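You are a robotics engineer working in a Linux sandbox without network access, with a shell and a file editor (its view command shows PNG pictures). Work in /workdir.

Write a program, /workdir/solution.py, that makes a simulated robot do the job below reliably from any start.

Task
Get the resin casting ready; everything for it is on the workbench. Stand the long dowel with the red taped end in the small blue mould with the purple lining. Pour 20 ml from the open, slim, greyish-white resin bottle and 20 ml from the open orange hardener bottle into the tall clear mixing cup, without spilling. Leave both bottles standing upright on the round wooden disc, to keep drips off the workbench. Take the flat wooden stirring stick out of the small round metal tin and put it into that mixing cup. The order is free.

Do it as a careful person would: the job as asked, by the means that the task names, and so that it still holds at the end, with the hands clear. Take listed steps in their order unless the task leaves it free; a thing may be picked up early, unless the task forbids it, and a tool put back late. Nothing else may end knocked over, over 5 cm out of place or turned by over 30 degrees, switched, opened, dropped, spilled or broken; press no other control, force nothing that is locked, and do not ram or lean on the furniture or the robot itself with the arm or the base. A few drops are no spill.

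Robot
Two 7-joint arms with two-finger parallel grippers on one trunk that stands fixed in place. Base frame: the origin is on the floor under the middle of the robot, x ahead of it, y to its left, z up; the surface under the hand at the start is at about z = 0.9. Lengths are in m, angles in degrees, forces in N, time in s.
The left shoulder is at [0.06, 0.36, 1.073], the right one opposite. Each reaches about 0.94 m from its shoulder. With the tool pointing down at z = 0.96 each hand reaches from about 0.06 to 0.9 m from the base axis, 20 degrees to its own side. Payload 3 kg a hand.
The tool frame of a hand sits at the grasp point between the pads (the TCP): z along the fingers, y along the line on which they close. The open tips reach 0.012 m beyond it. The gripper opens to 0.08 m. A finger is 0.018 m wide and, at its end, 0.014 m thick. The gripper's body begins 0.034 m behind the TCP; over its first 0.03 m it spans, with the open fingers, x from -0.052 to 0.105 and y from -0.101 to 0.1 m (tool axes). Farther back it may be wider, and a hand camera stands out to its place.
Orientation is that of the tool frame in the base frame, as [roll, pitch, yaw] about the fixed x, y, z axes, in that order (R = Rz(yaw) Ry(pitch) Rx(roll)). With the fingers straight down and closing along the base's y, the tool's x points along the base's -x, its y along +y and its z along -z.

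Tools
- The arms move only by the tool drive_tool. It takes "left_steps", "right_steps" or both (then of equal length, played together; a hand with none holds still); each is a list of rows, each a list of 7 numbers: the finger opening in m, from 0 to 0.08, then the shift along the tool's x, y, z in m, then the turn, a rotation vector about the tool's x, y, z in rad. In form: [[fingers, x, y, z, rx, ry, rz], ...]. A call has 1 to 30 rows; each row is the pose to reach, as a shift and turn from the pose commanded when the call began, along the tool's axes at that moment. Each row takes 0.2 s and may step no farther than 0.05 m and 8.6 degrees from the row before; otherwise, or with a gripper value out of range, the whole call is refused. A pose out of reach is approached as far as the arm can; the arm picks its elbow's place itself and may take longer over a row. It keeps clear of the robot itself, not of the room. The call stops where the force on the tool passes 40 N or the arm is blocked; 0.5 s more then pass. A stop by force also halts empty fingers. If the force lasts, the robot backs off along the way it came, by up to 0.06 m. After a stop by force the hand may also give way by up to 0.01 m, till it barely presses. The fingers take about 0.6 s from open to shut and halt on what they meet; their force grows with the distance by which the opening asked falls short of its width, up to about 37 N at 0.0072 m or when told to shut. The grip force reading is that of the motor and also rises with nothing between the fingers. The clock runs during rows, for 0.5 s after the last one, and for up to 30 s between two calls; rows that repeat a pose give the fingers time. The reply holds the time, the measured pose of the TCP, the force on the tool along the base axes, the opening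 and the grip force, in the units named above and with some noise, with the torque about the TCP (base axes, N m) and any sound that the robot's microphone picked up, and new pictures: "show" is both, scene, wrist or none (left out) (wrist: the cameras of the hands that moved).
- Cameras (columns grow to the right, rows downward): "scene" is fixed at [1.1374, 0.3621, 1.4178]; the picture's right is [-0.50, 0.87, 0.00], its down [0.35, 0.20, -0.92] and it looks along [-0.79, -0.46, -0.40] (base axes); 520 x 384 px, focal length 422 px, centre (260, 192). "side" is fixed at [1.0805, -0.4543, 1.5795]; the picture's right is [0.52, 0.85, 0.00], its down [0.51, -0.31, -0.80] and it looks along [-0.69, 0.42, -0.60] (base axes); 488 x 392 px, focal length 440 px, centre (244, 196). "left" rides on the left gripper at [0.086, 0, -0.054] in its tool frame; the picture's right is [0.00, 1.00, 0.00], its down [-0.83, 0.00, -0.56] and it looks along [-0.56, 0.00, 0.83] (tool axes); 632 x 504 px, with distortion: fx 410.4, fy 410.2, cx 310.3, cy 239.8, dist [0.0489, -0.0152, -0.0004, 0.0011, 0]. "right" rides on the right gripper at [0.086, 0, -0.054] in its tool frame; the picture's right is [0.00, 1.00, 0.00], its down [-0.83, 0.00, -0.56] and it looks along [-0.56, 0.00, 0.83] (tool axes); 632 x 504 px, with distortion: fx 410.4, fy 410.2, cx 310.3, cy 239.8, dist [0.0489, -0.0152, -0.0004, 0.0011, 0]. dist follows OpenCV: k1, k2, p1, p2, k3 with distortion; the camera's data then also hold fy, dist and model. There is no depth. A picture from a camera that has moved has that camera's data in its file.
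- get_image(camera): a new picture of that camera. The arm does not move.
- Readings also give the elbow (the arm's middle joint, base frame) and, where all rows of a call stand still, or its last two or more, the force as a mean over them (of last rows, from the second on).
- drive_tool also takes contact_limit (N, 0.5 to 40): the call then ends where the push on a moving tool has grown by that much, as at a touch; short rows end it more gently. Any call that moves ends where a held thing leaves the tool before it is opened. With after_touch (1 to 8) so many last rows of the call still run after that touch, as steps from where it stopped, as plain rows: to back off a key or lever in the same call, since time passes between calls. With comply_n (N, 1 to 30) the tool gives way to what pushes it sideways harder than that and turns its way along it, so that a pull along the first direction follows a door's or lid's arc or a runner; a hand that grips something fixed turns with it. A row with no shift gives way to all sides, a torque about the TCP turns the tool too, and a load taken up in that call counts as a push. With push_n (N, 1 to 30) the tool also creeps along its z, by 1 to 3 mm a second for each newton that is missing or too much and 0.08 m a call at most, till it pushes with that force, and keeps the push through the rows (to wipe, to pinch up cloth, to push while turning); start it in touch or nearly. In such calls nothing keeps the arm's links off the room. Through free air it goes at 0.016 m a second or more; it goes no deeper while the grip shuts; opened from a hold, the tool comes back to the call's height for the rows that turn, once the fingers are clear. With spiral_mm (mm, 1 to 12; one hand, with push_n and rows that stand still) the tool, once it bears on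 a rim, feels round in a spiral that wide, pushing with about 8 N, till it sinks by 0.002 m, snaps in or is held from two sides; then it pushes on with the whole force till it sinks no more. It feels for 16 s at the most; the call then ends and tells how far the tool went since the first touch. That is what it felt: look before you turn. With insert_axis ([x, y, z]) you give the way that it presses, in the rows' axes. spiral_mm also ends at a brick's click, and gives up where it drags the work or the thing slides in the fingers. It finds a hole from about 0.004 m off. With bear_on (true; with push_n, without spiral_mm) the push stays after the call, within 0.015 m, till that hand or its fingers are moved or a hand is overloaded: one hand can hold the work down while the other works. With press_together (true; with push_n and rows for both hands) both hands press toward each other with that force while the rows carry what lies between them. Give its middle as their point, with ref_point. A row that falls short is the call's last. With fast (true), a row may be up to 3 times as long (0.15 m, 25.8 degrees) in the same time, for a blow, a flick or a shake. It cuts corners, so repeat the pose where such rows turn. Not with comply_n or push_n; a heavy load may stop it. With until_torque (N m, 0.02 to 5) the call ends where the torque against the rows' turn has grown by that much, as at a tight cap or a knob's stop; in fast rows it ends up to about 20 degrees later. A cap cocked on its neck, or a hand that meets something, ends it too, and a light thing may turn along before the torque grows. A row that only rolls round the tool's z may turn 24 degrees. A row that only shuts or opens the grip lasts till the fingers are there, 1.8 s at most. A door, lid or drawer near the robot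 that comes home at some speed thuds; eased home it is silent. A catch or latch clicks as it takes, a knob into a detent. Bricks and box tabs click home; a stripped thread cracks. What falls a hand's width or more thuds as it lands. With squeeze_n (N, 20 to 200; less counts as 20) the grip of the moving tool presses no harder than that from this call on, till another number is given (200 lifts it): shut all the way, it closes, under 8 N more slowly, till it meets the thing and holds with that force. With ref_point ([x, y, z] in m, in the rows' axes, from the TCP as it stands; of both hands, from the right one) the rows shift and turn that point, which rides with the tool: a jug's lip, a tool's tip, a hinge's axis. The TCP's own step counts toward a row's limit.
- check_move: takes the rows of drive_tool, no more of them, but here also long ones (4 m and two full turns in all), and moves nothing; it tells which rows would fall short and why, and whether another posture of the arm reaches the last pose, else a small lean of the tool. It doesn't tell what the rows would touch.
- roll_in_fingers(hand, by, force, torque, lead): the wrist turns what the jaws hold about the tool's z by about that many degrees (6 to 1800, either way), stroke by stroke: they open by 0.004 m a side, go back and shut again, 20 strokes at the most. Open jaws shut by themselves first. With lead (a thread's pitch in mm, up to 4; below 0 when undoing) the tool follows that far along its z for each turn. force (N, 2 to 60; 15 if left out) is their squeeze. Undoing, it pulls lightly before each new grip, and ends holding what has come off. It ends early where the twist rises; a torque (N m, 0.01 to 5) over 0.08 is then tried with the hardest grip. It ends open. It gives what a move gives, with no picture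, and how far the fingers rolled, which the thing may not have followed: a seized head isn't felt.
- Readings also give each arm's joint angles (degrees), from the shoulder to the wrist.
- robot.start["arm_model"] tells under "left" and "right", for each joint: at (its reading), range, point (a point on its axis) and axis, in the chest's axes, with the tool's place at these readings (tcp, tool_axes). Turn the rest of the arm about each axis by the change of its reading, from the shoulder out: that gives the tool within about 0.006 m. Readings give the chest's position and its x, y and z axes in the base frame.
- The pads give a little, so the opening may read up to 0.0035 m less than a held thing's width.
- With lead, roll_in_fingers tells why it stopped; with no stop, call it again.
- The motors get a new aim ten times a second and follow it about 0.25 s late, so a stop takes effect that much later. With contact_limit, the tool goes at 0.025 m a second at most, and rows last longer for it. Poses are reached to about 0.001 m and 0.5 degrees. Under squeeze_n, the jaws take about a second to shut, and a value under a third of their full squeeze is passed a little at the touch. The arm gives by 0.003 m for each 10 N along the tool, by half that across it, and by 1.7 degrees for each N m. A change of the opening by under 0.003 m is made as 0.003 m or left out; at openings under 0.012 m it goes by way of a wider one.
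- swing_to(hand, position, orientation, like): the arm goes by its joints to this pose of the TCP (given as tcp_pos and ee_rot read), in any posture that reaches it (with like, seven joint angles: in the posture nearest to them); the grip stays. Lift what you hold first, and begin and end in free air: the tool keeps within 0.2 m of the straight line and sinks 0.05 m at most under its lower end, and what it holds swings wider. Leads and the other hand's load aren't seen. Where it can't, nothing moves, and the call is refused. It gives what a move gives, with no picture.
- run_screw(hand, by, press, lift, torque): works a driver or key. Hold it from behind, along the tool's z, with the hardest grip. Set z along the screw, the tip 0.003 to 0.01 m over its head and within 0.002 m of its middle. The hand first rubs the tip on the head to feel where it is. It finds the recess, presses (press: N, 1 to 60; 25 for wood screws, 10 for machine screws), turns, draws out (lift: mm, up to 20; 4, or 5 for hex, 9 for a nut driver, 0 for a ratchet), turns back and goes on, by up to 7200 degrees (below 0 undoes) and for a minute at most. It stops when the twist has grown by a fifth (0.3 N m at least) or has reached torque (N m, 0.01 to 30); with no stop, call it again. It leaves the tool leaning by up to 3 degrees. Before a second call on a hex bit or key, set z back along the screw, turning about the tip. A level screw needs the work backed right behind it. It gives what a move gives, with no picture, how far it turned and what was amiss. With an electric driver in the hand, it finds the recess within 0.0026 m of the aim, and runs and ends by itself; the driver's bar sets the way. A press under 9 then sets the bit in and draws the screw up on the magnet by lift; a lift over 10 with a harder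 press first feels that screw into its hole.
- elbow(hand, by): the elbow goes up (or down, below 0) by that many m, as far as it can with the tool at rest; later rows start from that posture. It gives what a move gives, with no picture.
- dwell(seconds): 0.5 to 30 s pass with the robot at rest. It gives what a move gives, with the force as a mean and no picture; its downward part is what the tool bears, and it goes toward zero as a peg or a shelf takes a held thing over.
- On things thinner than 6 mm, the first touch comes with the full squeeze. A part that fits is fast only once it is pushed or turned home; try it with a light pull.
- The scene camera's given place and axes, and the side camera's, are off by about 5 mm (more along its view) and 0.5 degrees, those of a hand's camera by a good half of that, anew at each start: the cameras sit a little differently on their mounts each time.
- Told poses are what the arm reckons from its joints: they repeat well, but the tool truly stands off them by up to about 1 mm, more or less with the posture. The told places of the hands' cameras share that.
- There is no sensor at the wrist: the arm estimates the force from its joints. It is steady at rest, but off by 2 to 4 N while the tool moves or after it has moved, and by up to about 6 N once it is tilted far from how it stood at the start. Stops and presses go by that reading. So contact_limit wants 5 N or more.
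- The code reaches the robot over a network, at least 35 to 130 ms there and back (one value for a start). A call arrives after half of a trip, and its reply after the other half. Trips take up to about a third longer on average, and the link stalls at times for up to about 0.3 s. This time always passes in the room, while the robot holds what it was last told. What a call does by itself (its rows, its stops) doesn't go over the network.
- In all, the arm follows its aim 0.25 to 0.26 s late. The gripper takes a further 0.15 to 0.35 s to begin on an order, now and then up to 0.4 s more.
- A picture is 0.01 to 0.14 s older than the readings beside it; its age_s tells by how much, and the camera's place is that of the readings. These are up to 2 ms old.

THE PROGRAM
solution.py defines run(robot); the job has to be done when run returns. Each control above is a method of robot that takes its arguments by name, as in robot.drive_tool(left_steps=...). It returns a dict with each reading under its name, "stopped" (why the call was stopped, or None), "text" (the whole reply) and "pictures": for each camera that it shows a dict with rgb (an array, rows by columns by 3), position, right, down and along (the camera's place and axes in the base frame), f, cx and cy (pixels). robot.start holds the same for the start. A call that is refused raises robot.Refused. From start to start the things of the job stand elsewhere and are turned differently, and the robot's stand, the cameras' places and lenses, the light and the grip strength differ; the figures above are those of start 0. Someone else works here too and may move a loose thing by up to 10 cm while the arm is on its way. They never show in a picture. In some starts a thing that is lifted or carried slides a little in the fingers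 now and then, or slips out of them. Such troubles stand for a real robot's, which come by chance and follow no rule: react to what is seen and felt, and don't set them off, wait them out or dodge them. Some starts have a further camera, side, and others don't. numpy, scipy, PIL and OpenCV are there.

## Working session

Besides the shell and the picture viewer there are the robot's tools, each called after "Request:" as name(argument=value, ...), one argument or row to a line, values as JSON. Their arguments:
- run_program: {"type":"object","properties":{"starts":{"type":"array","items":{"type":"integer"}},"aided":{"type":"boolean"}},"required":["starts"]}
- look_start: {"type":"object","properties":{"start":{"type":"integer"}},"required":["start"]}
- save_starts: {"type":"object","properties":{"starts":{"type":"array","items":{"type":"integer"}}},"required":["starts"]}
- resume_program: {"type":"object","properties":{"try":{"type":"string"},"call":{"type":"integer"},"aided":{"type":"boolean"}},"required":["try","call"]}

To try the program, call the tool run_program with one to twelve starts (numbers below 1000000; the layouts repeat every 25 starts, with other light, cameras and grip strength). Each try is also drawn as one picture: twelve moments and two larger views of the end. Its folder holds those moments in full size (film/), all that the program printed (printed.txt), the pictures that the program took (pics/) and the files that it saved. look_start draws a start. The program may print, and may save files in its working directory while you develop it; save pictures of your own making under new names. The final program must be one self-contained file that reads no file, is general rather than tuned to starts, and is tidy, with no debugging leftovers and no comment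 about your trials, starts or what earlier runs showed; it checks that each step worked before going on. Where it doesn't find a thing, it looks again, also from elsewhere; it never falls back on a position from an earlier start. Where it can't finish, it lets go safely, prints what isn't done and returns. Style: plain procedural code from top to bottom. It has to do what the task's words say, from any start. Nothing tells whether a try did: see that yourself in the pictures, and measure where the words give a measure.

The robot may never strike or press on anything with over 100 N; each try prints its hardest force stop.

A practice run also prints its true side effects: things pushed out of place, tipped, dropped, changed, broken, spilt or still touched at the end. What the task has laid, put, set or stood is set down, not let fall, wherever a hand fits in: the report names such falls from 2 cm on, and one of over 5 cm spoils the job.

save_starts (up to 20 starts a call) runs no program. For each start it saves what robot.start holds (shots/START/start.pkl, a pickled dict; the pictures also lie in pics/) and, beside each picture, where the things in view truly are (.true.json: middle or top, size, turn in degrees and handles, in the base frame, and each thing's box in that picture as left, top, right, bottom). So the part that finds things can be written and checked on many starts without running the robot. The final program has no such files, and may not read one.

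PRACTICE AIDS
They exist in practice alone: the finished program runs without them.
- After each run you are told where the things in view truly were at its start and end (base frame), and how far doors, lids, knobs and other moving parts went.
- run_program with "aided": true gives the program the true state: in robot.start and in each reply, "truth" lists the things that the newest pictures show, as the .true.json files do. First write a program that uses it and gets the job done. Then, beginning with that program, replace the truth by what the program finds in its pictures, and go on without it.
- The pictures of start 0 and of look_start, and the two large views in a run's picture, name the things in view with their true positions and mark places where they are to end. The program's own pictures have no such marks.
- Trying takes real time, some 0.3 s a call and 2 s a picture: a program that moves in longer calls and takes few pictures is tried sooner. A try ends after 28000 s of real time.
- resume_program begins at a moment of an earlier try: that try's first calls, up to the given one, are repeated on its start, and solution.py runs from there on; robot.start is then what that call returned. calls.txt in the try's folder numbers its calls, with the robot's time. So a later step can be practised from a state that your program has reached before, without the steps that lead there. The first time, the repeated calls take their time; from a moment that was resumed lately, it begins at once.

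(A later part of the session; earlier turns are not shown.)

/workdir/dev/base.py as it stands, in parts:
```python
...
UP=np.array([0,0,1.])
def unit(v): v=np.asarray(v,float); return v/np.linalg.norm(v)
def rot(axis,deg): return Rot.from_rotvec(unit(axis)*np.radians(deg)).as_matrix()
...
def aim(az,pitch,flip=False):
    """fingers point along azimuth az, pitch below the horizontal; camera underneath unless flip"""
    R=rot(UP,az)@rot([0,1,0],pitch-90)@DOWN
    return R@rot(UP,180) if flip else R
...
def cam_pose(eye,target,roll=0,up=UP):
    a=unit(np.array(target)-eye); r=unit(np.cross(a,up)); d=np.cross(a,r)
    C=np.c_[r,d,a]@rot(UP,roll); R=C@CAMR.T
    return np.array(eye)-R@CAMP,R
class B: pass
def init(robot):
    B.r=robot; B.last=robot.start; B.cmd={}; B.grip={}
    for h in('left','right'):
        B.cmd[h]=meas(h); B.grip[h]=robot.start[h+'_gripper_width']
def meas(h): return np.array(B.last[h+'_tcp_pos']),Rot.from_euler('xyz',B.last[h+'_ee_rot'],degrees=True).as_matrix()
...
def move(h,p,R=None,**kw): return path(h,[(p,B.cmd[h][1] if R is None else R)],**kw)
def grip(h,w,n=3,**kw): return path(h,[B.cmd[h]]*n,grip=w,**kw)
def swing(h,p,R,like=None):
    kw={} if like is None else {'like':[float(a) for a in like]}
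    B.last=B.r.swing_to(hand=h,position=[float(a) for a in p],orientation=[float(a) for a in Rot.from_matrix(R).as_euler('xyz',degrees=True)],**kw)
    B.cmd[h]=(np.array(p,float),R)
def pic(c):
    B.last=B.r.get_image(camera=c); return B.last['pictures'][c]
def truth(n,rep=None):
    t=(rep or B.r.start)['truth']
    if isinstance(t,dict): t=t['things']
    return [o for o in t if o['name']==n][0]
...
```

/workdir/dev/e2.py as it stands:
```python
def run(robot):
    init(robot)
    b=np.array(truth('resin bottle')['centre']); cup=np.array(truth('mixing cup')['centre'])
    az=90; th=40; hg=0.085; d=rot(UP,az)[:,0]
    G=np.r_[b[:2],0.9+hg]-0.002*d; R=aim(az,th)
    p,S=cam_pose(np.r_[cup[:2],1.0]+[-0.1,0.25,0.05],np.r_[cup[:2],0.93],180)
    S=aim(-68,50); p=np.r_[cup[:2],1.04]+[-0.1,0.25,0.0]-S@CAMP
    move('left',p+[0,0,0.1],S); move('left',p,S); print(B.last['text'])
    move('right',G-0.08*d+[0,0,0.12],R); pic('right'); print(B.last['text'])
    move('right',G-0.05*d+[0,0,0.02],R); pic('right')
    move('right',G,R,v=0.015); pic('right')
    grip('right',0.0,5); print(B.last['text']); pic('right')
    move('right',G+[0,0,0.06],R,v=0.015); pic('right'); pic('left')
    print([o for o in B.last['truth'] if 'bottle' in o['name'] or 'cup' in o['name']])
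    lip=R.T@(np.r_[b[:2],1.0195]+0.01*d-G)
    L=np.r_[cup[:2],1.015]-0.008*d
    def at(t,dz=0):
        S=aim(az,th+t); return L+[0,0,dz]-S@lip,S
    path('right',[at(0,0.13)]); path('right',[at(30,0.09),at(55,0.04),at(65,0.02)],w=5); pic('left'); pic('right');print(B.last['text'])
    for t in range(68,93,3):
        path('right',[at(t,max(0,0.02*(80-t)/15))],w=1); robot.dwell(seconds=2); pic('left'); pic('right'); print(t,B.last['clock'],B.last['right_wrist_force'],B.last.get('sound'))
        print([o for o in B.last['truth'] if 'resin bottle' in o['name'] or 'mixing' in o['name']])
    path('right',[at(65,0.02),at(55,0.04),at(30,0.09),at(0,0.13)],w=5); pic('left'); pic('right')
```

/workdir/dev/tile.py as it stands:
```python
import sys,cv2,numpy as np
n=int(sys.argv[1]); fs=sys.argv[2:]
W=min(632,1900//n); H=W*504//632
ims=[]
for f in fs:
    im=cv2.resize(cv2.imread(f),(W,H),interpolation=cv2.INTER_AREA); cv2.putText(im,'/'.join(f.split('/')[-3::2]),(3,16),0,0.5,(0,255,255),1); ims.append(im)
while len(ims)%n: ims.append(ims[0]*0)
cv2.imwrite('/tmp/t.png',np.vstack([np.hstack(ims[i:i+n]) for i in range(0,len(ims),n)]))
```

Request:
run_program(
  starts=[0],
  aided=true,
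)

```text
start 0: the program crashed; ended at 24 s after 21 calls; force stops 0; side effects: resin bottle tipped; resin bottle is still touched; picture: runs/003_start0/film.png
truly, at the start (base frame, m): taped dowel middle [0.362, 0.282, 0.903], turned -7.0 degrees; silicone mould middle [0.398, 0.103, 0.931], turned 90.0 degrees; resin bottle middle [0.436, -0.185, 0.96], turned 2.0 degrees; mixing cup middle [0.623, -0.085, 0.947], turned 90.0 degrees; round table top middle [0.4, -0.337, 0.909], turned -4.0 degrees; hardener bottle middle [0.629, -0.399, 0.96], turned -150.0 degrees; stirring stick middle [0.571, 0.231, 0.954], turned 85.0 degrees; bottle cap middle [0.7, -0.3, 0.908], turned 90.0 degrees; bottle cap middle [0.7, -0.37, 0.908], turned 90.0 degrees; resin box lid middle [0.424, 0.379, 1.042], turned to 36.5 degrees (shut 0.0, open 170.0); putty scrap middle [0.636, -0.194, 0.901], turned 62.0 degrees; masking tape middle [0.65, -0.5, 0.917], turned 90.0 degrees; stick tin middle [0.56, 0.22, 0.934], turned 90.0 degrees; putty plug middle [0.771, 0.145, 1.007], turned 90.0 degrees; measuring cup middle [0.569, 0.132, 0.916], turned -120.0 degrees; crumpled cling film middle [0.398, 0.098, 0.918]
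truly, at the end (base frame, m): taped dowel middle [0.362, 0.282, 0.903], turned -7.0 degrees; silicone mould middle [0.398, 0.103, 0.931], turned 90.0 degrees; resin bottle middle [0.623, -0.152, 1.018], turned 0.0 degrees; mixing cup middle [0.623, -0.085, 0.947], turned 90.0 degrees; round table top middle [0.4, -0.337, 0.909], turned -4.0 degrees; hardener bottle middle [0.629, -0.399, 0.96], turned -150.0 degrees; stirring stick middle [0.571, 0.231, 0.954], turned 85.0 degrees; measuring cup middle [0.575, 0.064, 0.916], turned 110.0 degrees; putty scrap middle [0.636, -0.194, 0.901], turned 62.0 degrees; measuring cup middle [0.569, 0.132, 0.916], turned -120.0 degrees; stick tin middle [0.56, 0.22, 0.934], turned 90.0 degrees; crumpled cling film middle [0.398, 0.098, 0.918]; plywood offcut middle [0.415, 0.141, 0.906], turned 94.0 degrees; bottle cap middle [0.7, -0.3, 0.908], turned 90.0 degrees; putty plug middle [0.771, 0.145, 1.007], turned 90.0 degrees; vase middle [0.771, 0.145, 0.96], turned 90.0 degrees
truly, parts that move: resin box lid turns from 0 (shut) to 170 (open) degrees: 36.5 at the start, 36.5 to 36.5 on the way, 36.5 at the end
8
right_finger_force: 0.1
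right_joint angles: [3.2, -1.7, 0.0, 94.9, 0.0, 86.8, 3.3]
right_elbow: [0.1328, -0.3559, 1.3912]
left joints allow a turn about the tool's z of: [120.0, -200.0]
chest position: [-0.0001, 0.0001, 1.0729]
chest axes: [[1.0, 0.0, 0.0001], [0.0, 1.0, -0.0001], [-0.0001, 0.0001, 1.0]]
taken
clock: 13.5
left_tcp_pos: [0.5608, 0.0718, 1.054]
left_ee_rot: [179.8, 40.0, 112.0]
left_wrist_force: [0.3, 1.4, 1.7]
left_mean force: [0.24, 1.41, 1.59]
left_ft_torque: [-0.19, 0.01, 0.19]
left_gripper_width: 0.08
left_finger_force: 0.1
left_joint angles: [34.5, -2.6, -6.6, 132.7, 56.5, 29.3, -85.9]
left_elbow: [0.1209, 0.33, 1.392]
right_tcp_pos: [0.4366, -0.1872, 0.9851]
right_ee_rot: [-179.8, 50.0, -89.9]
right_wrist_force: [-0.8, -0.4, -0.9]
right_mean force: [-0.83, -0.41, -1.02]
right_ft_torque: [0.06, -0.27, 0.01]
right_gripper_width: 0.0421
right_finger_force: 36.6
right_joint angles: [35.4, -16.4, -25.5, 154.9, 61.9, 49.4, -126.2]
right_elbow: [0.0658, -0.399, 1.397]
right joints allow a turn about the tool's z of: [240.0, -80.0]
chest position: [0.0, -0.0, 1.0729]
chest axes: [[1.0, 0.0, 0.0], [0.0, 1.0, 0.0], [0.0, 0.0, 1.0]]
[{'name': 'resin bottle', 'centre': [0.436, -0.185, 1.02], 'size': [0.042, 0.042, 0.12], 'yaw': 2.0, 'tilt': 0, 'foot_top_z': [0.96, 1.08]}, {'name': 'mixing cup', 'centre': [0.623, -0.085, 0.947], 'size': [0.074, 0.073, 0.095], 'yaw': 90.0, 'tilt': 0, 'foot_top_z': [0.9, 0.995]}, {'name': 'hardener bottle', 'centre': [0.629, -0.399, 0.96], 'size': [0.042, 0.042, 0.12], 'yaw': -150.0, 'tilt': 0, 'foot_top_z': [0.9, 1.019]}, {'name': 'measuring cup', 'centre': [0.575, 0.064, 0.916], 'size': [0.042, 0.042, 0.032], 'yaw': 110.0, 'tilt': 0, 'foot_top_z': [0.9, 0.932]}, {'name': 'measuring cup', 'centre': [0.569, 0.132, 0.916], 'size': [0.042, 0.042, 0.032], 'yaw':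 -120.0, 'tilt': 0, 'foot_top_z': [0.9, 0.932]}]
taken
Traceback (most recent call last):
  File "solution.py", line 96, in run
    path('right',[at(t,max(0,0.02*(80-t)/15))],w=1); robot.dwell(seconds=2); pic('left'); pic('right'); print(t,B.last['clock'],B.last['right_wrist_force'],B.last.get('sound'))
                                                                                                                ~~~~~~^^^^^^^^^
KeyError: 'clock'
```

```bash
cd /workdir; python3 - <<'E'
s=open('dev/base.py').read()
s=s.replace("B.last=B.r.get_image(camera=c); return B.last['pictures'][c]","B.img=B.r.get_image(camera=c); return B.img['pictures'][c]")
open('dev/base.py','w').write(s)
s=open('dev/e2.py').read()
s=s.replace("; print(B.last['text'])","").replace(";print(B.last['text'])","").replace("B.last['truth']","B.img['truth']")
s=s.replace("        print([o for o in B.img['truth'] if 'resin bottle' in o['name'] or 'mixing' in o['name']])\n","")
s+="    print([o for o in B.img['truth'] if 'resin bottle' in o['name'] or 'mixing' in o['name']])\n"
open('dev/e2.py','w').write(s)
E
cat dev/base.py dev/e2.py > solution.py
```

```text
(no output)
```

Request:
run_program(
  starts=[0],
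  aided=true,
)

```text
start 0: the program ran to its end; ended at 60 s after 56 calls; force stops 0; side effects: resin bottle is still touched; picture: runs/004_start0/film.png
truly, at the start (base frame, m): taped dowel middle [0.362, 0.282, 0.903], turned -7.0 degrees; silicone mould middle [0.398, 0.103, 0.931], turned 90.0 degrees; resin bottle middle [0.436, -0.185, 0.96], turned 2.0 degrees; mixing cup middle [0.623, -0.085, 0.947], turned 90.0 degrees; round table top middle [0.4, -0.337, 0.909], turned -4.0 degrees; hardener bottle middle [0.629, -0.399, 0.96], turned -150.0 degrees; stirring stick middle [0.571, 0.231, 0.954], turned 85.0 degrees; bottle cap middle [0.7, -0.3, 0.908], turned 90.0 degrees; bottle cap middle [0.7, -0.37, 0.908], turned 90.0 degrees; resin box lid middle [0.424, 0.379, 1.042], turned to 36.5 degrees (shut 0.0, open 170.0); putty scrap middle [0.636, -0.194, 0.901], turned 62.0 degrees; masking tape middle [0.65, -0.5, 0.917], turned 90.0 degrees; stick tin middle [0.56, 0.22, 0.934], turned 90.0 degrees; putty plug middle [0.771, 0.145, 1.007], turned 90.0 degrees; measuring cup middle [0.569, 0.132, 0.916], turned -120.0 degrees; crumpled cling film middle [0.398, 0.098, 0.918]
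truly, at the end (base frame, m): taped dowel middle [0.362, 0.282, 0.903], turned -7.0 degrees; silicone mould middle [0.398, 0.103, 0.931], turned 90.0 degrees; resin bottle middle [0.623, -0.103, 1.086], turned 2.0 degrees; mixing cup middle [0.623, -0.085, 0.947], turned 90.0 degrees; round table top middle [0.4, -0.337, 0.909], turned -4.0 degrees; hardener bottle middle [0.629, -0.399, 0.96], turned -150.0 degrees; stirring stick middle [0.571, 0.231, 0.954], turned 85.0 degrees; measuring cup middle [0.575, 0.064, 0.916], turned 110.0 degrees; measuring cup middle [0.569, 0.132, 0.916], turned -120.0 degrees; stick tin middle [0.56, 0.22, 0.934], turned 90.0 degrees; crumpled cling film middle [0.398, 0.098, 0.918]; plywood offcut middle [0.415, 0.141, 0.906], turned 94.0 degrees; putty plug middle [0.771, 0.145, 1.007], turned 90.0 degrees; putty scrap middle [0.636, -0.194, 0.901], turned 62.0 degrees; vase middle [0.771, 0.145, 0.96], turned 90.0 degrees; bottle cap middle [0.7, -0.3, 0.908], turned 90.0 degrees
truly, parts that move: resin box lid turns from 0 (shut) to 170 (open) degrees: 36.5 at the start, 36.5 to 36.5 on the way, 36.5 at the end
[{'name': 'resin bottle', 'centre': [0.436, -0.185, 1.02], 'size': [0.042, 0.042, 0.12], 'yaw': 2.0, 'tilt': 0, 'foot_top_z': [0.96, 1.08]}, {'name': 'mixing cup', 'centre': [0.623, -0.085, 0.947], 'size': [0.074, 0.073, 0.095], 'yaw': 90.0, 'tilt': 0, 'foot_top_z': [0.9, 0.995]}, {'name': 'hardener bottle', 'centre': [0.629, -0.399, 0.96], 'size': [0.042, 0.042, 0.12], 'yaw': -150.0, 'tilt': 0, 'foot_top_z': [0.9, 1.019]}, {'name': 'measuring cup', 'centre': [0.575, 0.064, 0.916], 'size': [0.042, 0.042, 0.032], 'yaw': 110.0, 'tilt': 0, 'foot_top_z': [0.9, 0.932]}, {'name': 'measuring cup', 'centre': [0.569, 0.132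, 0.916], 'size': [0.042, 0.042, 0.032], 'yaw': -120.0, 'tilt': 0, 'foot_top_z': [0.9, 0.932]}]
68 21.7 [-1.3, -0.8, 0.0] None
71 25.5 [-0.1, 0.2, 0.6] None
74 29.3 [-1.4, 0.2, 1.1] None
77 33.3 [-0.6, 0.6, 1.8] None
80 37.1 [-0.9, 0.0, 1.6] None
83 41.1 [0.0, 0.5, 1.5] None
86 44.8 [-0.1, 1.0, 2.3] None
89 48.6 [-0.4, 0.2, 1.1] None
92 52.6 [-0.2, 0.8, 2.1] None
[{'name': 'resin bottle', 'centre': [0.623, -0.103, 1.086], 'size': [0.042, 0.042, 0.12], 'yaw': 2.0, 'tilt': 0, 'foot_top_z': [1.026, 1.146]}, {'name': 'mixing cup', 'centre': [0.623, -0.085, 0.947], 'size': [0.074, 0.073, 0.095], 'yaw': 90.0, 'tilt': 0, 'foot_top_z': [0.9, 0.995]}]
```

```bash
cd /workdir; ls runs/004_start0/pics/*.png | tr '\n' ' '; R=($(ls runs/004_start0/pics/*right.png | grep -v 000_)); python3 dev/tile.py 3 ${R[1]} ${R[2]} ${R[4]} ${R[5]} ${R[9]} ${R[11]} ${R[13]} ${R[14]} ${R[15]}; cp /tmp/t.png /tmp/t2.png; R=($(ls runs/004_start0/pics/*left.png | grep -v 000_)); python3 dev/tile.py 3 ${R[0]} ${R[4]} ${R[5]} ${R[6]} ${R[7]} ${R[8]} ${R[9]} ${R[10]} ${R[11]}
```

```text
runs/004_start0/pics/000_left.png runs/004_start0/pics/000_right.png runs/004_start0/pics/000_scene.png runs/004_start0/pics/000_side.png runs/004_start0/pics/005_right.png runs/004_start0/pics/007_right.png runs/004_start0/pics/009_right.png runs/004_start0/pics/012_right.png runs/004_start0/pics/014_right.png runs/004_start0/pics/015_left.png runs/004_start0/pics/019_left.png runs/004_start0/pics/020_right.png runs/004_start0/pics/023_left.png runs/004_start0/pics/024_right.png runs/004_start0/pics/028_left.png runs/004_start0/pics/029_right.png runs/004_start0/pics/033_left.png runs/004_start0/pics/034_right.png runs/004_start0/pics/037_left.png runs/004_start0/pics/038_right.png runs/004_start0/pics/042_left.png runs/004_start0/pics/043_right.png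 runs/004_start0/pics/047_left.png runs/004_start0/pics/048_right.png runs/004_start0/pics/051_left.png runs/004_start0/pics/052_right.png runs/004_start0/pics/056_left.png runs/004_start0/pics/057_right.png runs/004_start0/pics/060_left.png runs/004_start0/pics/061_right.png runs/004_start0/pics/064_left.png runs/004_start0/pics/065_right.png 
```

View /tmp/t2.png

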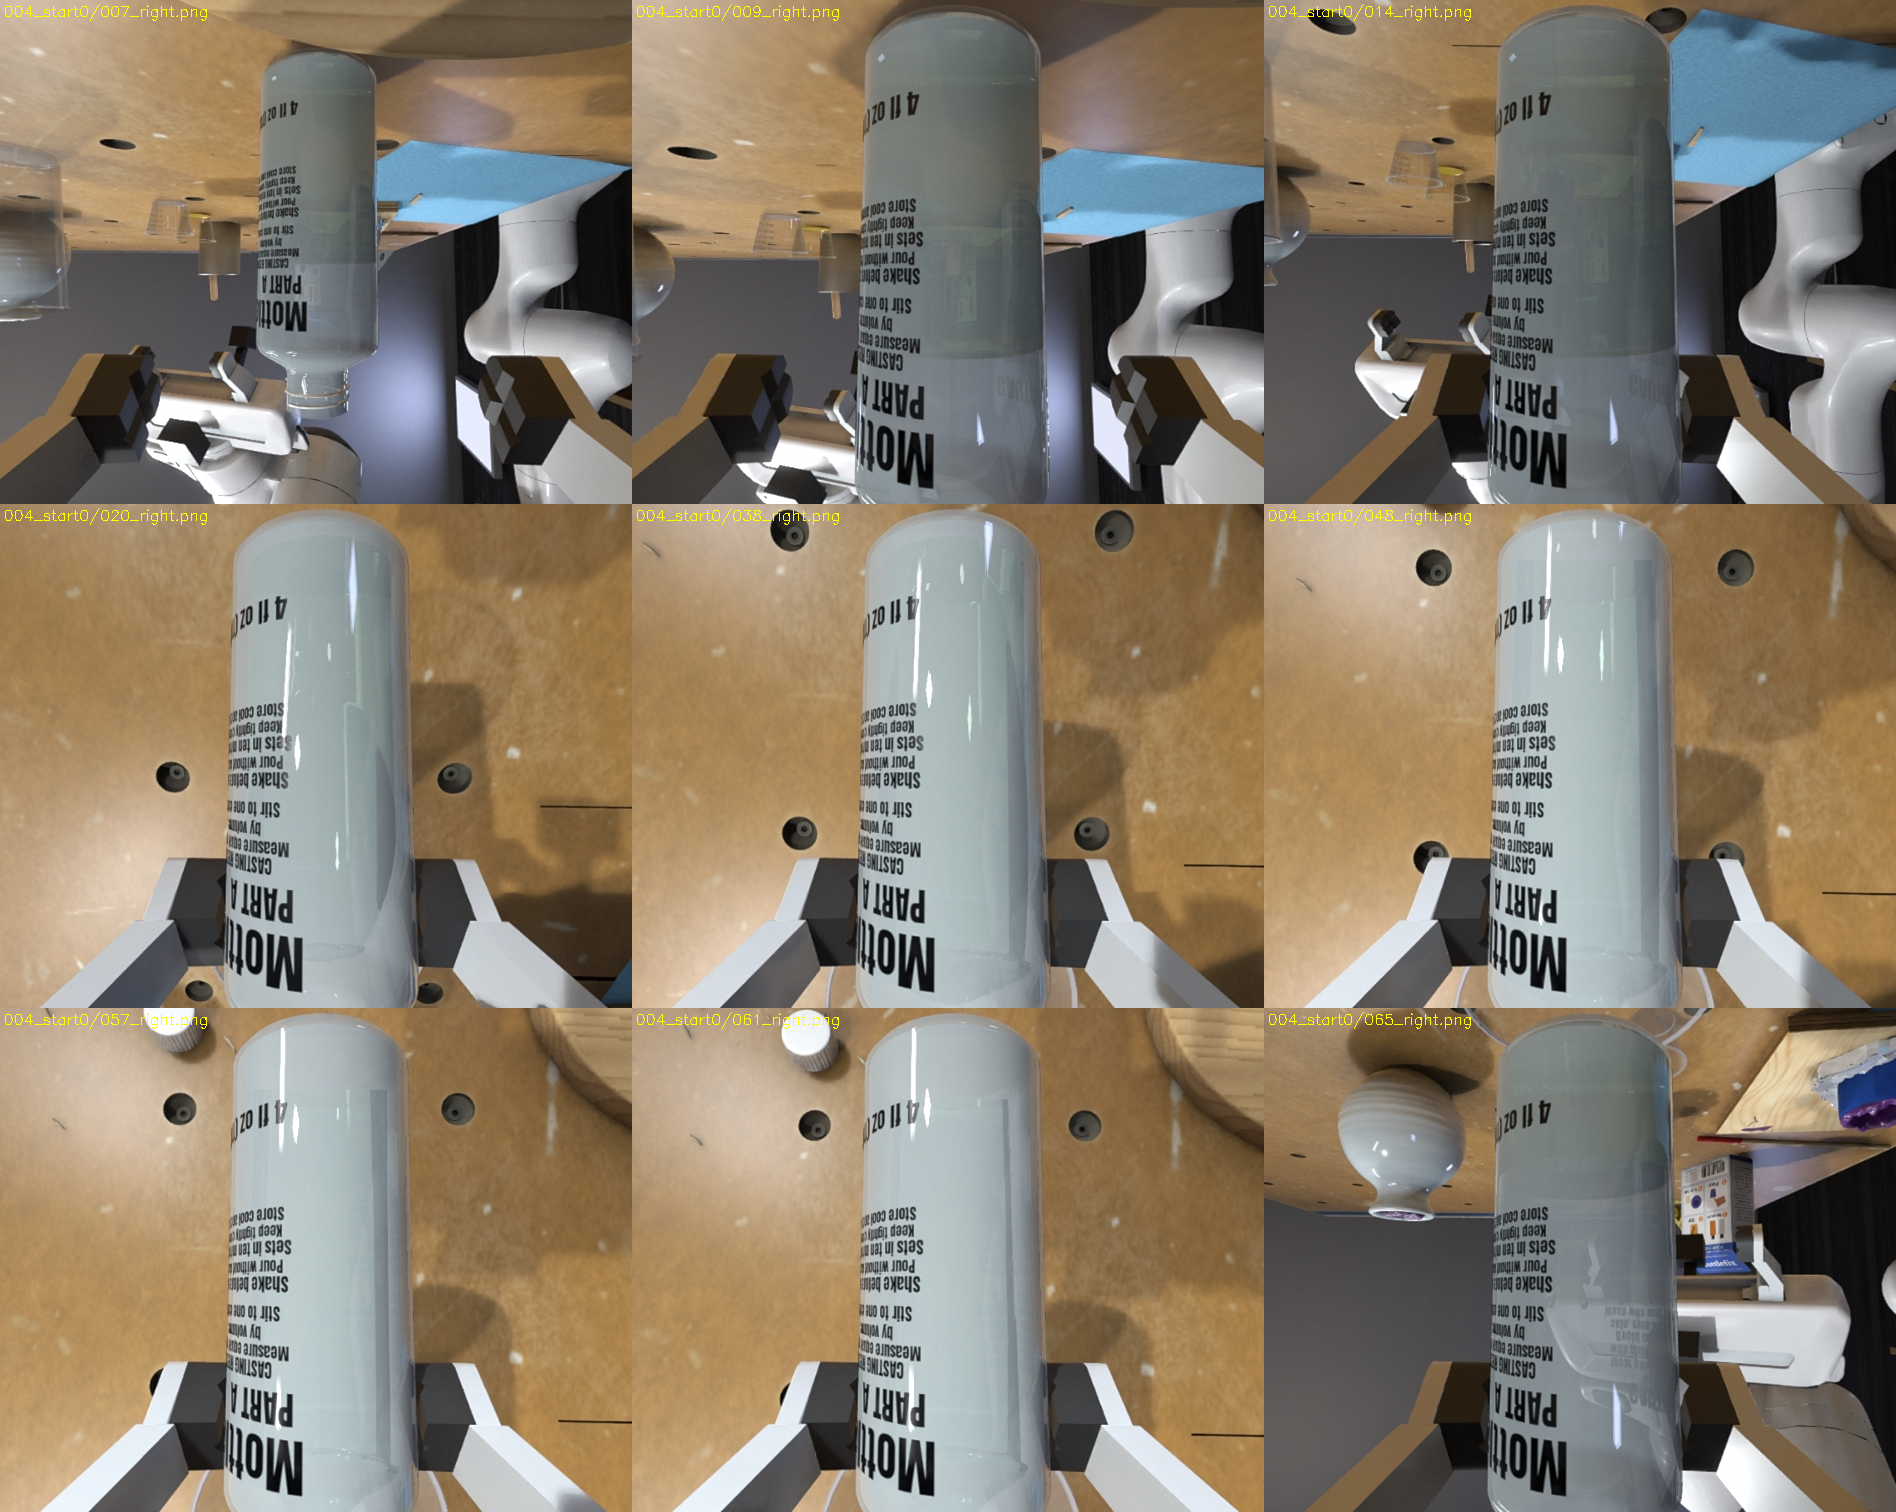

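View /tmp/t.png

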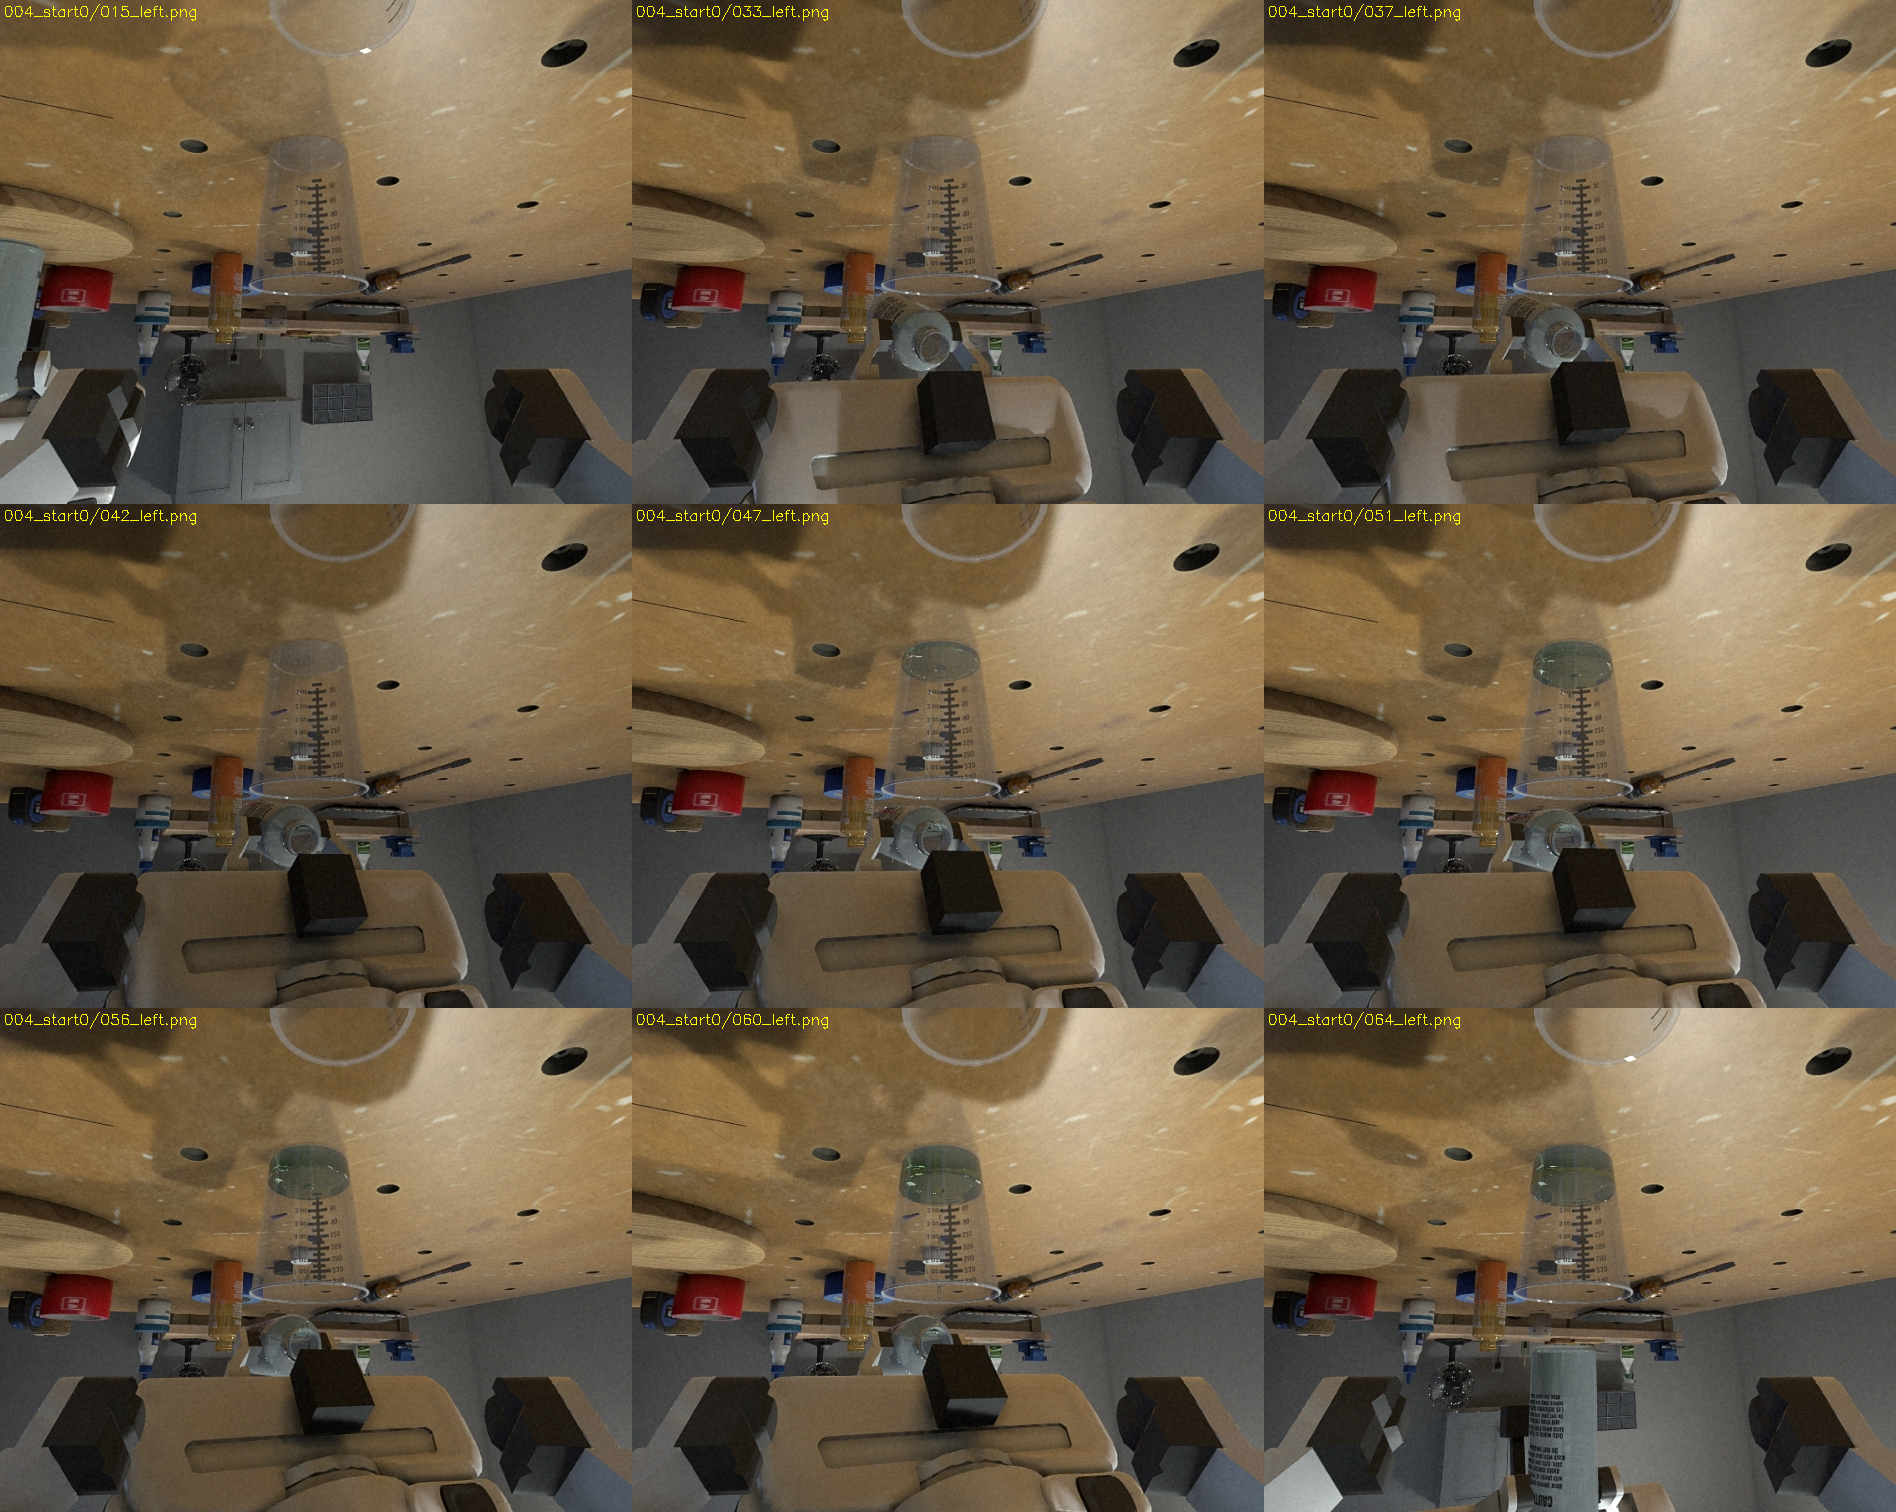

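```bash
cd /workdir; cat > dev/e3.py <<'E'
def show(*names):
    pic('scene')
    for n in names: print(truth(n,B.img))
def run(robot):
    init(robot)
    m=np.array(truth('silicone mould')['centre']); cup=np.array(truth('mixing cup')['centre'])
    s=truth('stirring stick'); c=np.array(s['centre']); az=80
    u=rot(UP,az)@np.array([np.cos(np.radians(63)),0,np.sin(np.radians(63))])
    z=-u; x=-unit(np.cross(u,UP)); R=np.c_[x,np.cross(z,x),z]
    G=c+u*0.045
    move('left',G+u*0.08,R,grip=0.025); pic('left'); move('left',G,R,v=0.01); pic('left'); grip('left',0); pic('left'); print(B.last['left_gripper_width'])
    move('left',G+u*0.1,R,v=0.015); show('stirring stick','stick tin')
    move('left',np.r_[cup[:2],1.13],aim(0,90)); pic('left')
    move('left',np.r_[cup[:2],1.006],v=0.01); pic('left'); grip('left',0.015); move('left',np.r_[cup[:2],1.2]); show('stirring stick','mixing cup')
    d=truth('taped dowel'); a=d['yaw']; u=rot(UP,a)[:,0]; G=np.array(d['centre'])-0.07*u; G[2]=0.9035
    R=aim(a+180,115)
    move('left',G+[0,0,0.25],aim(0,90)); 
    R=aim(a,70)
    R=aim(a,65,True)
    print(R)
    swing('left',G+[0,0,0.2],R); print(B.last['left_joint angles'])
    move('left',G+[0,0,0.03],R,grip=0.03); pic('left')
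    move('left',G+[0,0,-0.005],R,v=0.005,contact_limit=6); print(meas('left')[0],B.last['left_wrist_force']); 
    move('left',meas('left')[0]+[0,0,0.002],R); grip('left',0); pic('left'); print(B.last['left_gripper_width'])
    p=B.cmd['left'][0]; foot=R.T@(G+0.19*u-p)
    move('left',p+[0,0,0.25],R); show('taped dowel')
    pp,S=cam_pose(m+[0.02,-0.22,0.16],m+[0,0,0.05],180); move('right',pp,S)
    F=np.r_[m[:2],0.98]; S=aim(-90,25)
    swing('left',F-S@foot+[0,0,0.1],S); print(B.last['left_joint angles']); move('left',F-S@foot,S); pic('right');show('taped dowel')
    F=np.r_[m[:2],0.905]; move('left',F-S@foot,S,v=0.005,contact_limit=5); pic('right');show('taped dowel','silicone mould'); print(B.last['left_wrist_force'])
    F=meas('left')[0]+S@foot+[0,0,0.003]
    move('left',F-S@foot,S)
    F=F+[0,0.008,0]; S=aim(-90,50); move('left',F-S@foot,S,w=2); pic('right');show('taped dowel','silicone mould')
    grip('left',0.03); robot.dwell(seconds=2); pic('right'); show('taped dowel','silicone mould')
    move('left',B.cmd['left'][0]-0.08*S[:,2]); robot.dwell(seconds=10); pic('right'); show('taped dowel','silicone mould')
E
cat dev/base.py dev/e3.py > solution.py
```

```text
(no output)
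```

Request:
run_program(
  starts=[0],
  aided=true,
)

```text
start 0: the program ran to its end; ended at 66 s after 45 calls; force stops 0; side effects: resin box lid was changed; picture: runs/005_start0/film.png
truly, at the start (base frame, m): taped dowel middle [0.362, 0.282, 0.903], turned -7.0 degrees; silicone mould middle [0.398, 0.103, 0.931], turned 90.0 degrees; resin bottle middle [0.436, -0.185, 0.96], turned 2.0 degrees; mixing cup middle [0.623, -0.085, 0.947], turned 90.0 degrees; round table top middle [0.4, -0.337, 0.909], turned -4.0 degrees; hardener bottle middle [0.629, -0.399, 0.96], turned -150.0 degrees; stirring stick middle [0.571, 0.231, 0.954], turned 85.0 degrees; bottle cap middle [0.7, -0.3, 0.908], turned 90.0 degrees; bottle cap middle [0.7, -0.37, 0.908], turned 90.0 degrees; resin box lid middle [0.424, 0.379, 1.042], turned to 36.5 degrees (shut 0.0, open 170.0); putty scrap middle [0.636, -0.194, 0.901], turned 62.0 degrees; masking tape middle [0.65, -0.5, 0.917], turned 90.0 degrees; stick tin middle [0.56, 0.22, 0.934], turned 90.0 degrees; putty plug middle [0.771, 0.145, 1.007], turned 90.0 degrees; measuring cup middle [0.569, 0.132, 0.916], turned -120.0 degrees; crumpled cling film middle [0.398, 0.098, 0.918]
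truly, at the end (base frame, m): taped dowel middle [0.362, 0.282, 0.903], turned -7.0 degrees; silicone mould middle [0.398, 0.103, 0.931], turned 90.0 degrees; resin bottle middle [0.436, -0.185, 0.96], turned 2.0 degrees; mixing cup middle [0.623, -0.085, 0.947], turned 90.0 degrees; round table top middle [0.4, -0.337, 0.909], turned -4.0 degrees; hardener bottle middle [0.629, -0.399, 0.96], turned -150.0 degrees; stirring stick middle [0.624, -0.085, 0.961], turned -81.0 degrees; wood splint middle [0.343, 0.034, 0.902], turned 94.0 degrees; crumpled cling film middle [0.398, 0.098, 0.918]; paper towel middle [0.306, 0.046, 0.896], its own corners [[0.385, -0.117, 0.9], [0.462, 0.136, 0.9], [0.223, 0.209, 0.899], [0.193, -0.042, 0.828]], 95% lying open; resin box lid middle [0.42, 0.381, 1.026], turned to -0.0 degrees (shut 0.0, open 170.0); plywood offcut middle [0.415, 0.141, 0.906], turned 94.0 degrees; measuring cup middle [0.575, 0.064, 0.916], turned 110.0 degrees; measuring cup middle [0.569, 0.132, 0.916], turned -120.0 degrees; resin box middle [0.423, 0.38, 0.963], turned 60.0 degrees; stick tin middle [0.561, 0.222, 0.934], turned 90.0 degrees
truly, parts that move: resin box lid turns from 0 (shut) to 170 (open) degrees: 36.5 at the start, -0 to 36.5 on the way, -0 at the end
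.0, 0.0, 0.0], [0.0, 1.0, 0.0], [0.0, 0.0, 1.0]]
0.0
off by 0.18958929294662186 clock: 35.2
left_tcp_pos: [0.2995, 0.2863, 1.5307]
left_ee_rot: [179.9, -24.7, -7.1]
left_wrist_force: [0.7, 1.4, 0.9]
left_ft_torque: [-0.15, 0.07, 0.11]
left_gripper_width: 0.0
left_finger_force: 25.3
left_joint angles: [73.6, -44.3, -11.5, 86.8, -32.8, 118.1, -143.3]
left_elbow: [0.03, 0.5211, 1.3562]
right_tcp_pos: [0.6082, -0.3282, 1.2447]
right_ee_rot: [-180.0, -0.1, -180.0]
right_wrist_force: [-0.6, -1.2, 1.4]
right_ft_torque: [0.23, -0.09, -0.02]
right_gripper_width: 0.08
right_finger_force: 0.1
right_joint angles: [3.2, -1.7, 0.1, 95.0, 0.0, 86.8, 3.3]
right_elbow: [0.1328, -0.3559, 1.3912]
left joints allow a turn about the tool's z of: [80.0, -340.0]
chest position: [0.0, 0.0002, 1.0729]
chest axes: [[1.0, 0.0, 0.0], [0.0, 1.0, -0.0002], [0.0, 0.0002, 1.0]]
{'name': 'taped dowel', 'centre': [0.362, 0.282, 0.903], 'size': [0.24, 0.007, 0.007], 'yaw': -7.0, 'tilt': 0, 'foot_top_z': [0.9, 0.907]}
[39.5, -53.8, -40.7, 141.0, 33.3, 74.5, -87.0]
{'name': 'taped dowel', 'centre': [0.362, 0.282, 0.903], 'size': [0.24, 0.007, 0.007], 'yaw': -7.0, 'tilt': 0, 'foot_top_z': [0.9, 0.907]}
STOP stopped in row 15 (left hand): the force on the tool changed by as much as was asked; the commanded pose now lies on the row's line, as far along as the tool got
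{'name': 'taped dowel', 'centre': [0.362, 0.282, 0.903], 'size': [0.24, 0.007, 0.007], 'yaw': -7.0, 'tilt': 0, 'foot_top_z': [0.9, 0.907]}
{'name': 'silicone mould', 'centre': [0.398, 0.103, 0.931], 'size': [0.048, 0.048, 0.038], 'yaw': 90.0, 'tilt': 0, 'foot_top_z': [0.912, 0.95]}
[-0.7, 0.4, 2.3]
{'name': 'taped dowel', 'centre': [0.362, 0.282, 0.903], 'size': [0.24, 0.007, 0.007], 'yaw': -7.0, 'tilt': 0, 'foot_top_z': [0.9, 0.907]}
{'name': 'silicone mould', 'centre': [0.398, 0.103, 0.931], 'size': [0.048, 0.048, 0.038], 'yaw': 90.0, 'tilt': 0, 'foot_top_z': [0.912, 0.95]}
{'name': 'taped dowel', 'centre': [0.362, 0.282, 0.903], 'size': [0.24, 0.007, 0.007], 'yaw': -7.0, 'tilt': 0, 'foot_top_z': [0.9, 0.907]}
{'name': 'silicone mould', 'centre': [0.398, 0.103, 0.931], 'size': [0.048, 0.048, 0.038], 'yaw': 90.0, 'tilt': 0, 'foot_top_z': [0.912, 0.95]}
{'name': 'taped dowel', 'centre': [0.362, 0.282, 0.903], 'size': [0.24, 0.007, 0.007], 'yaw': -7.0, 'tilt': 0, 'foot_top_z': [0.9, 0.907]}
{'name': 'silicone mould', 'centre': [0.398, 0.103, 0.931], 'size': [0.048, 0.048, 0.038], 'yaw': 90.0, 'tilt': 0, 'foot_top_z': [0.912, 0.95]}
```

```bash
cd /workdir; cut -c1-300 runs/005_start0/printed.txt | grep -v '^\(left\|right\|chest\)' | head -30;  R=($(ls runs/005_start0/pics/*left.png | grep -v 000_)); python3 dev/tile.py 4 ${R[@]} $(ls runs/005_start0/pics/*scene.png | sed -n 3p)
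```

```text
0.0016
{'name': 'stirring stick', 'centre': [0.578, 0.277, 1.044], 'size': [0.114, 0.01, 0.002], 'yaw': 84.0, 'tilt': 63, 'foot_top_z': [0.992, 1.095]}
{'name': 'stick tin', 'centre': [0.561, 0.222, 0.934], 'size': [0.054, 0.054, 0.068], 'yaw': 90.0, 'tilt': 0, 'foot_top_z': [0.9, 0.968]}
{'name': 'stirring stick', 'centre': [0.624, -0.085, 0.961], 'size': [0.114, 0.01, 0.002], 'yaw': -81.0, 'tilt': 90, 'foot_top_z': [0.904, 1.018]}
{'name': 'mixing cup', 'centre': [0.623, -0.085, 0.947], 'size': [0.074, 0.073, 0.095], 'yaw': 90.0, 'tilt': 0, 'foot_top_z': [0.9, 0.995]}
[[ 0.8996 -0.1219  0.4195]
 [-0.1105 -0.9925 -0.0515]
 [ 0.4226  0.     -0.9063]]
[53.1, -91.9, -23.3, 173.8, -40.9, 79.5, -136.0]
off by 0.1581026077666018 clock: 28.3
off by 0.19071617258247014 clock: 29.3
[0.2942 0.2887 1.0892] [1.6, 1.1, 0.2]
off by 0.19073104099752625 clock: 31.2
off by 0.189734920349418 clock: 32.8
0.0
off by 0.18958929294662186 clock: 35.2
{'name': 'taped dowel', 'centre': [0.362, 0.282, 0.903], 'size': [0.24, 0.007, 0.007], 'yaw': -7.0, 'tilt': 0, 'foot_top_z': [0.9, 0.907]}
[39.5, -53.8, -40.7, 141.0, 33.3, 74.5, -87.0]
{'name': 'taped dowel', 'centre': [0.362, 0.282, 0.903], 'size': [0.24, 0.007, 0.007], 'yaw': -7.0, 'tilt': 0, 'foot_top_z': [0.9, 0.907]}
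STOP stopped in row 15 (left hand): the force on the tool changed by as much as was asked; the commanded pose now lies on the row's line, as far along as the tool got
{'name': 'taped dowel', 'centre': [0.362, 0.282, 0.903], 'size': [0.24, 0.007, 0.007], 'yaw': -7.0, 'tilt': 0, 'foot_top_z': [0.9, 0.907]}
{'name': 'silicone mould', 'centre': [0.398, 0.103, 0.931], 'size': [0.048, 0.048, 0.038], 'yaw': 90.0, 'tilt': 0, 'foot_top_z': [0.912, 0.95]}
[-0.7, 0.4, 2.3]
{'name': 'taped dowel', 'centre': [0.362, 0.282, 0.903], 'size': [0.24, 0.007, 0.007], 'yaw': -7.0, 'tilt': 0, 'foot_top_z': [0.9, 0.907]}
{'name': 'silicone mould', 'centre': [0.398, 0.103, 0.931], 'size': [0.048, 0.048, 0.038], 'yaw': 90.0, 'tilt': 0, 'foot_top_z': [0.912, 0.95]}
{'name': 'taped dowel', 'centre': [0.362, 0.282, 0.903], 'size': [0.24, 0.007, 0.007], 'yaw': -7.0, 'tilt': 0, 'foot_top_z': [0.9, 0.907]}
{'name': 'silicone mould', 'centre': [0.398, 0.103, 0.931], 'size': [0.048, 0.048, 0.038], 'yaw': 90.0, 'tilt': 0, 'foot_top_z': [0.912, 0.95]}
{'name': 'taped dowel', 'centre': [0.362, 0.282, 0.903], 'size': [0.24, 0.007, 0.007], 'yaw': -7.0, 'tilt': 0, 'foot_top_z': [0.9, 0.907]}
{'name': 'silicone mould', 'centre': [0.398, 0.103, 0.931], 'size': [0.048, 0.048, 0.038], 'yaw': 90.0, 'tilt': 0, 'foot_top_z': [0.912, 0.95]}
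```

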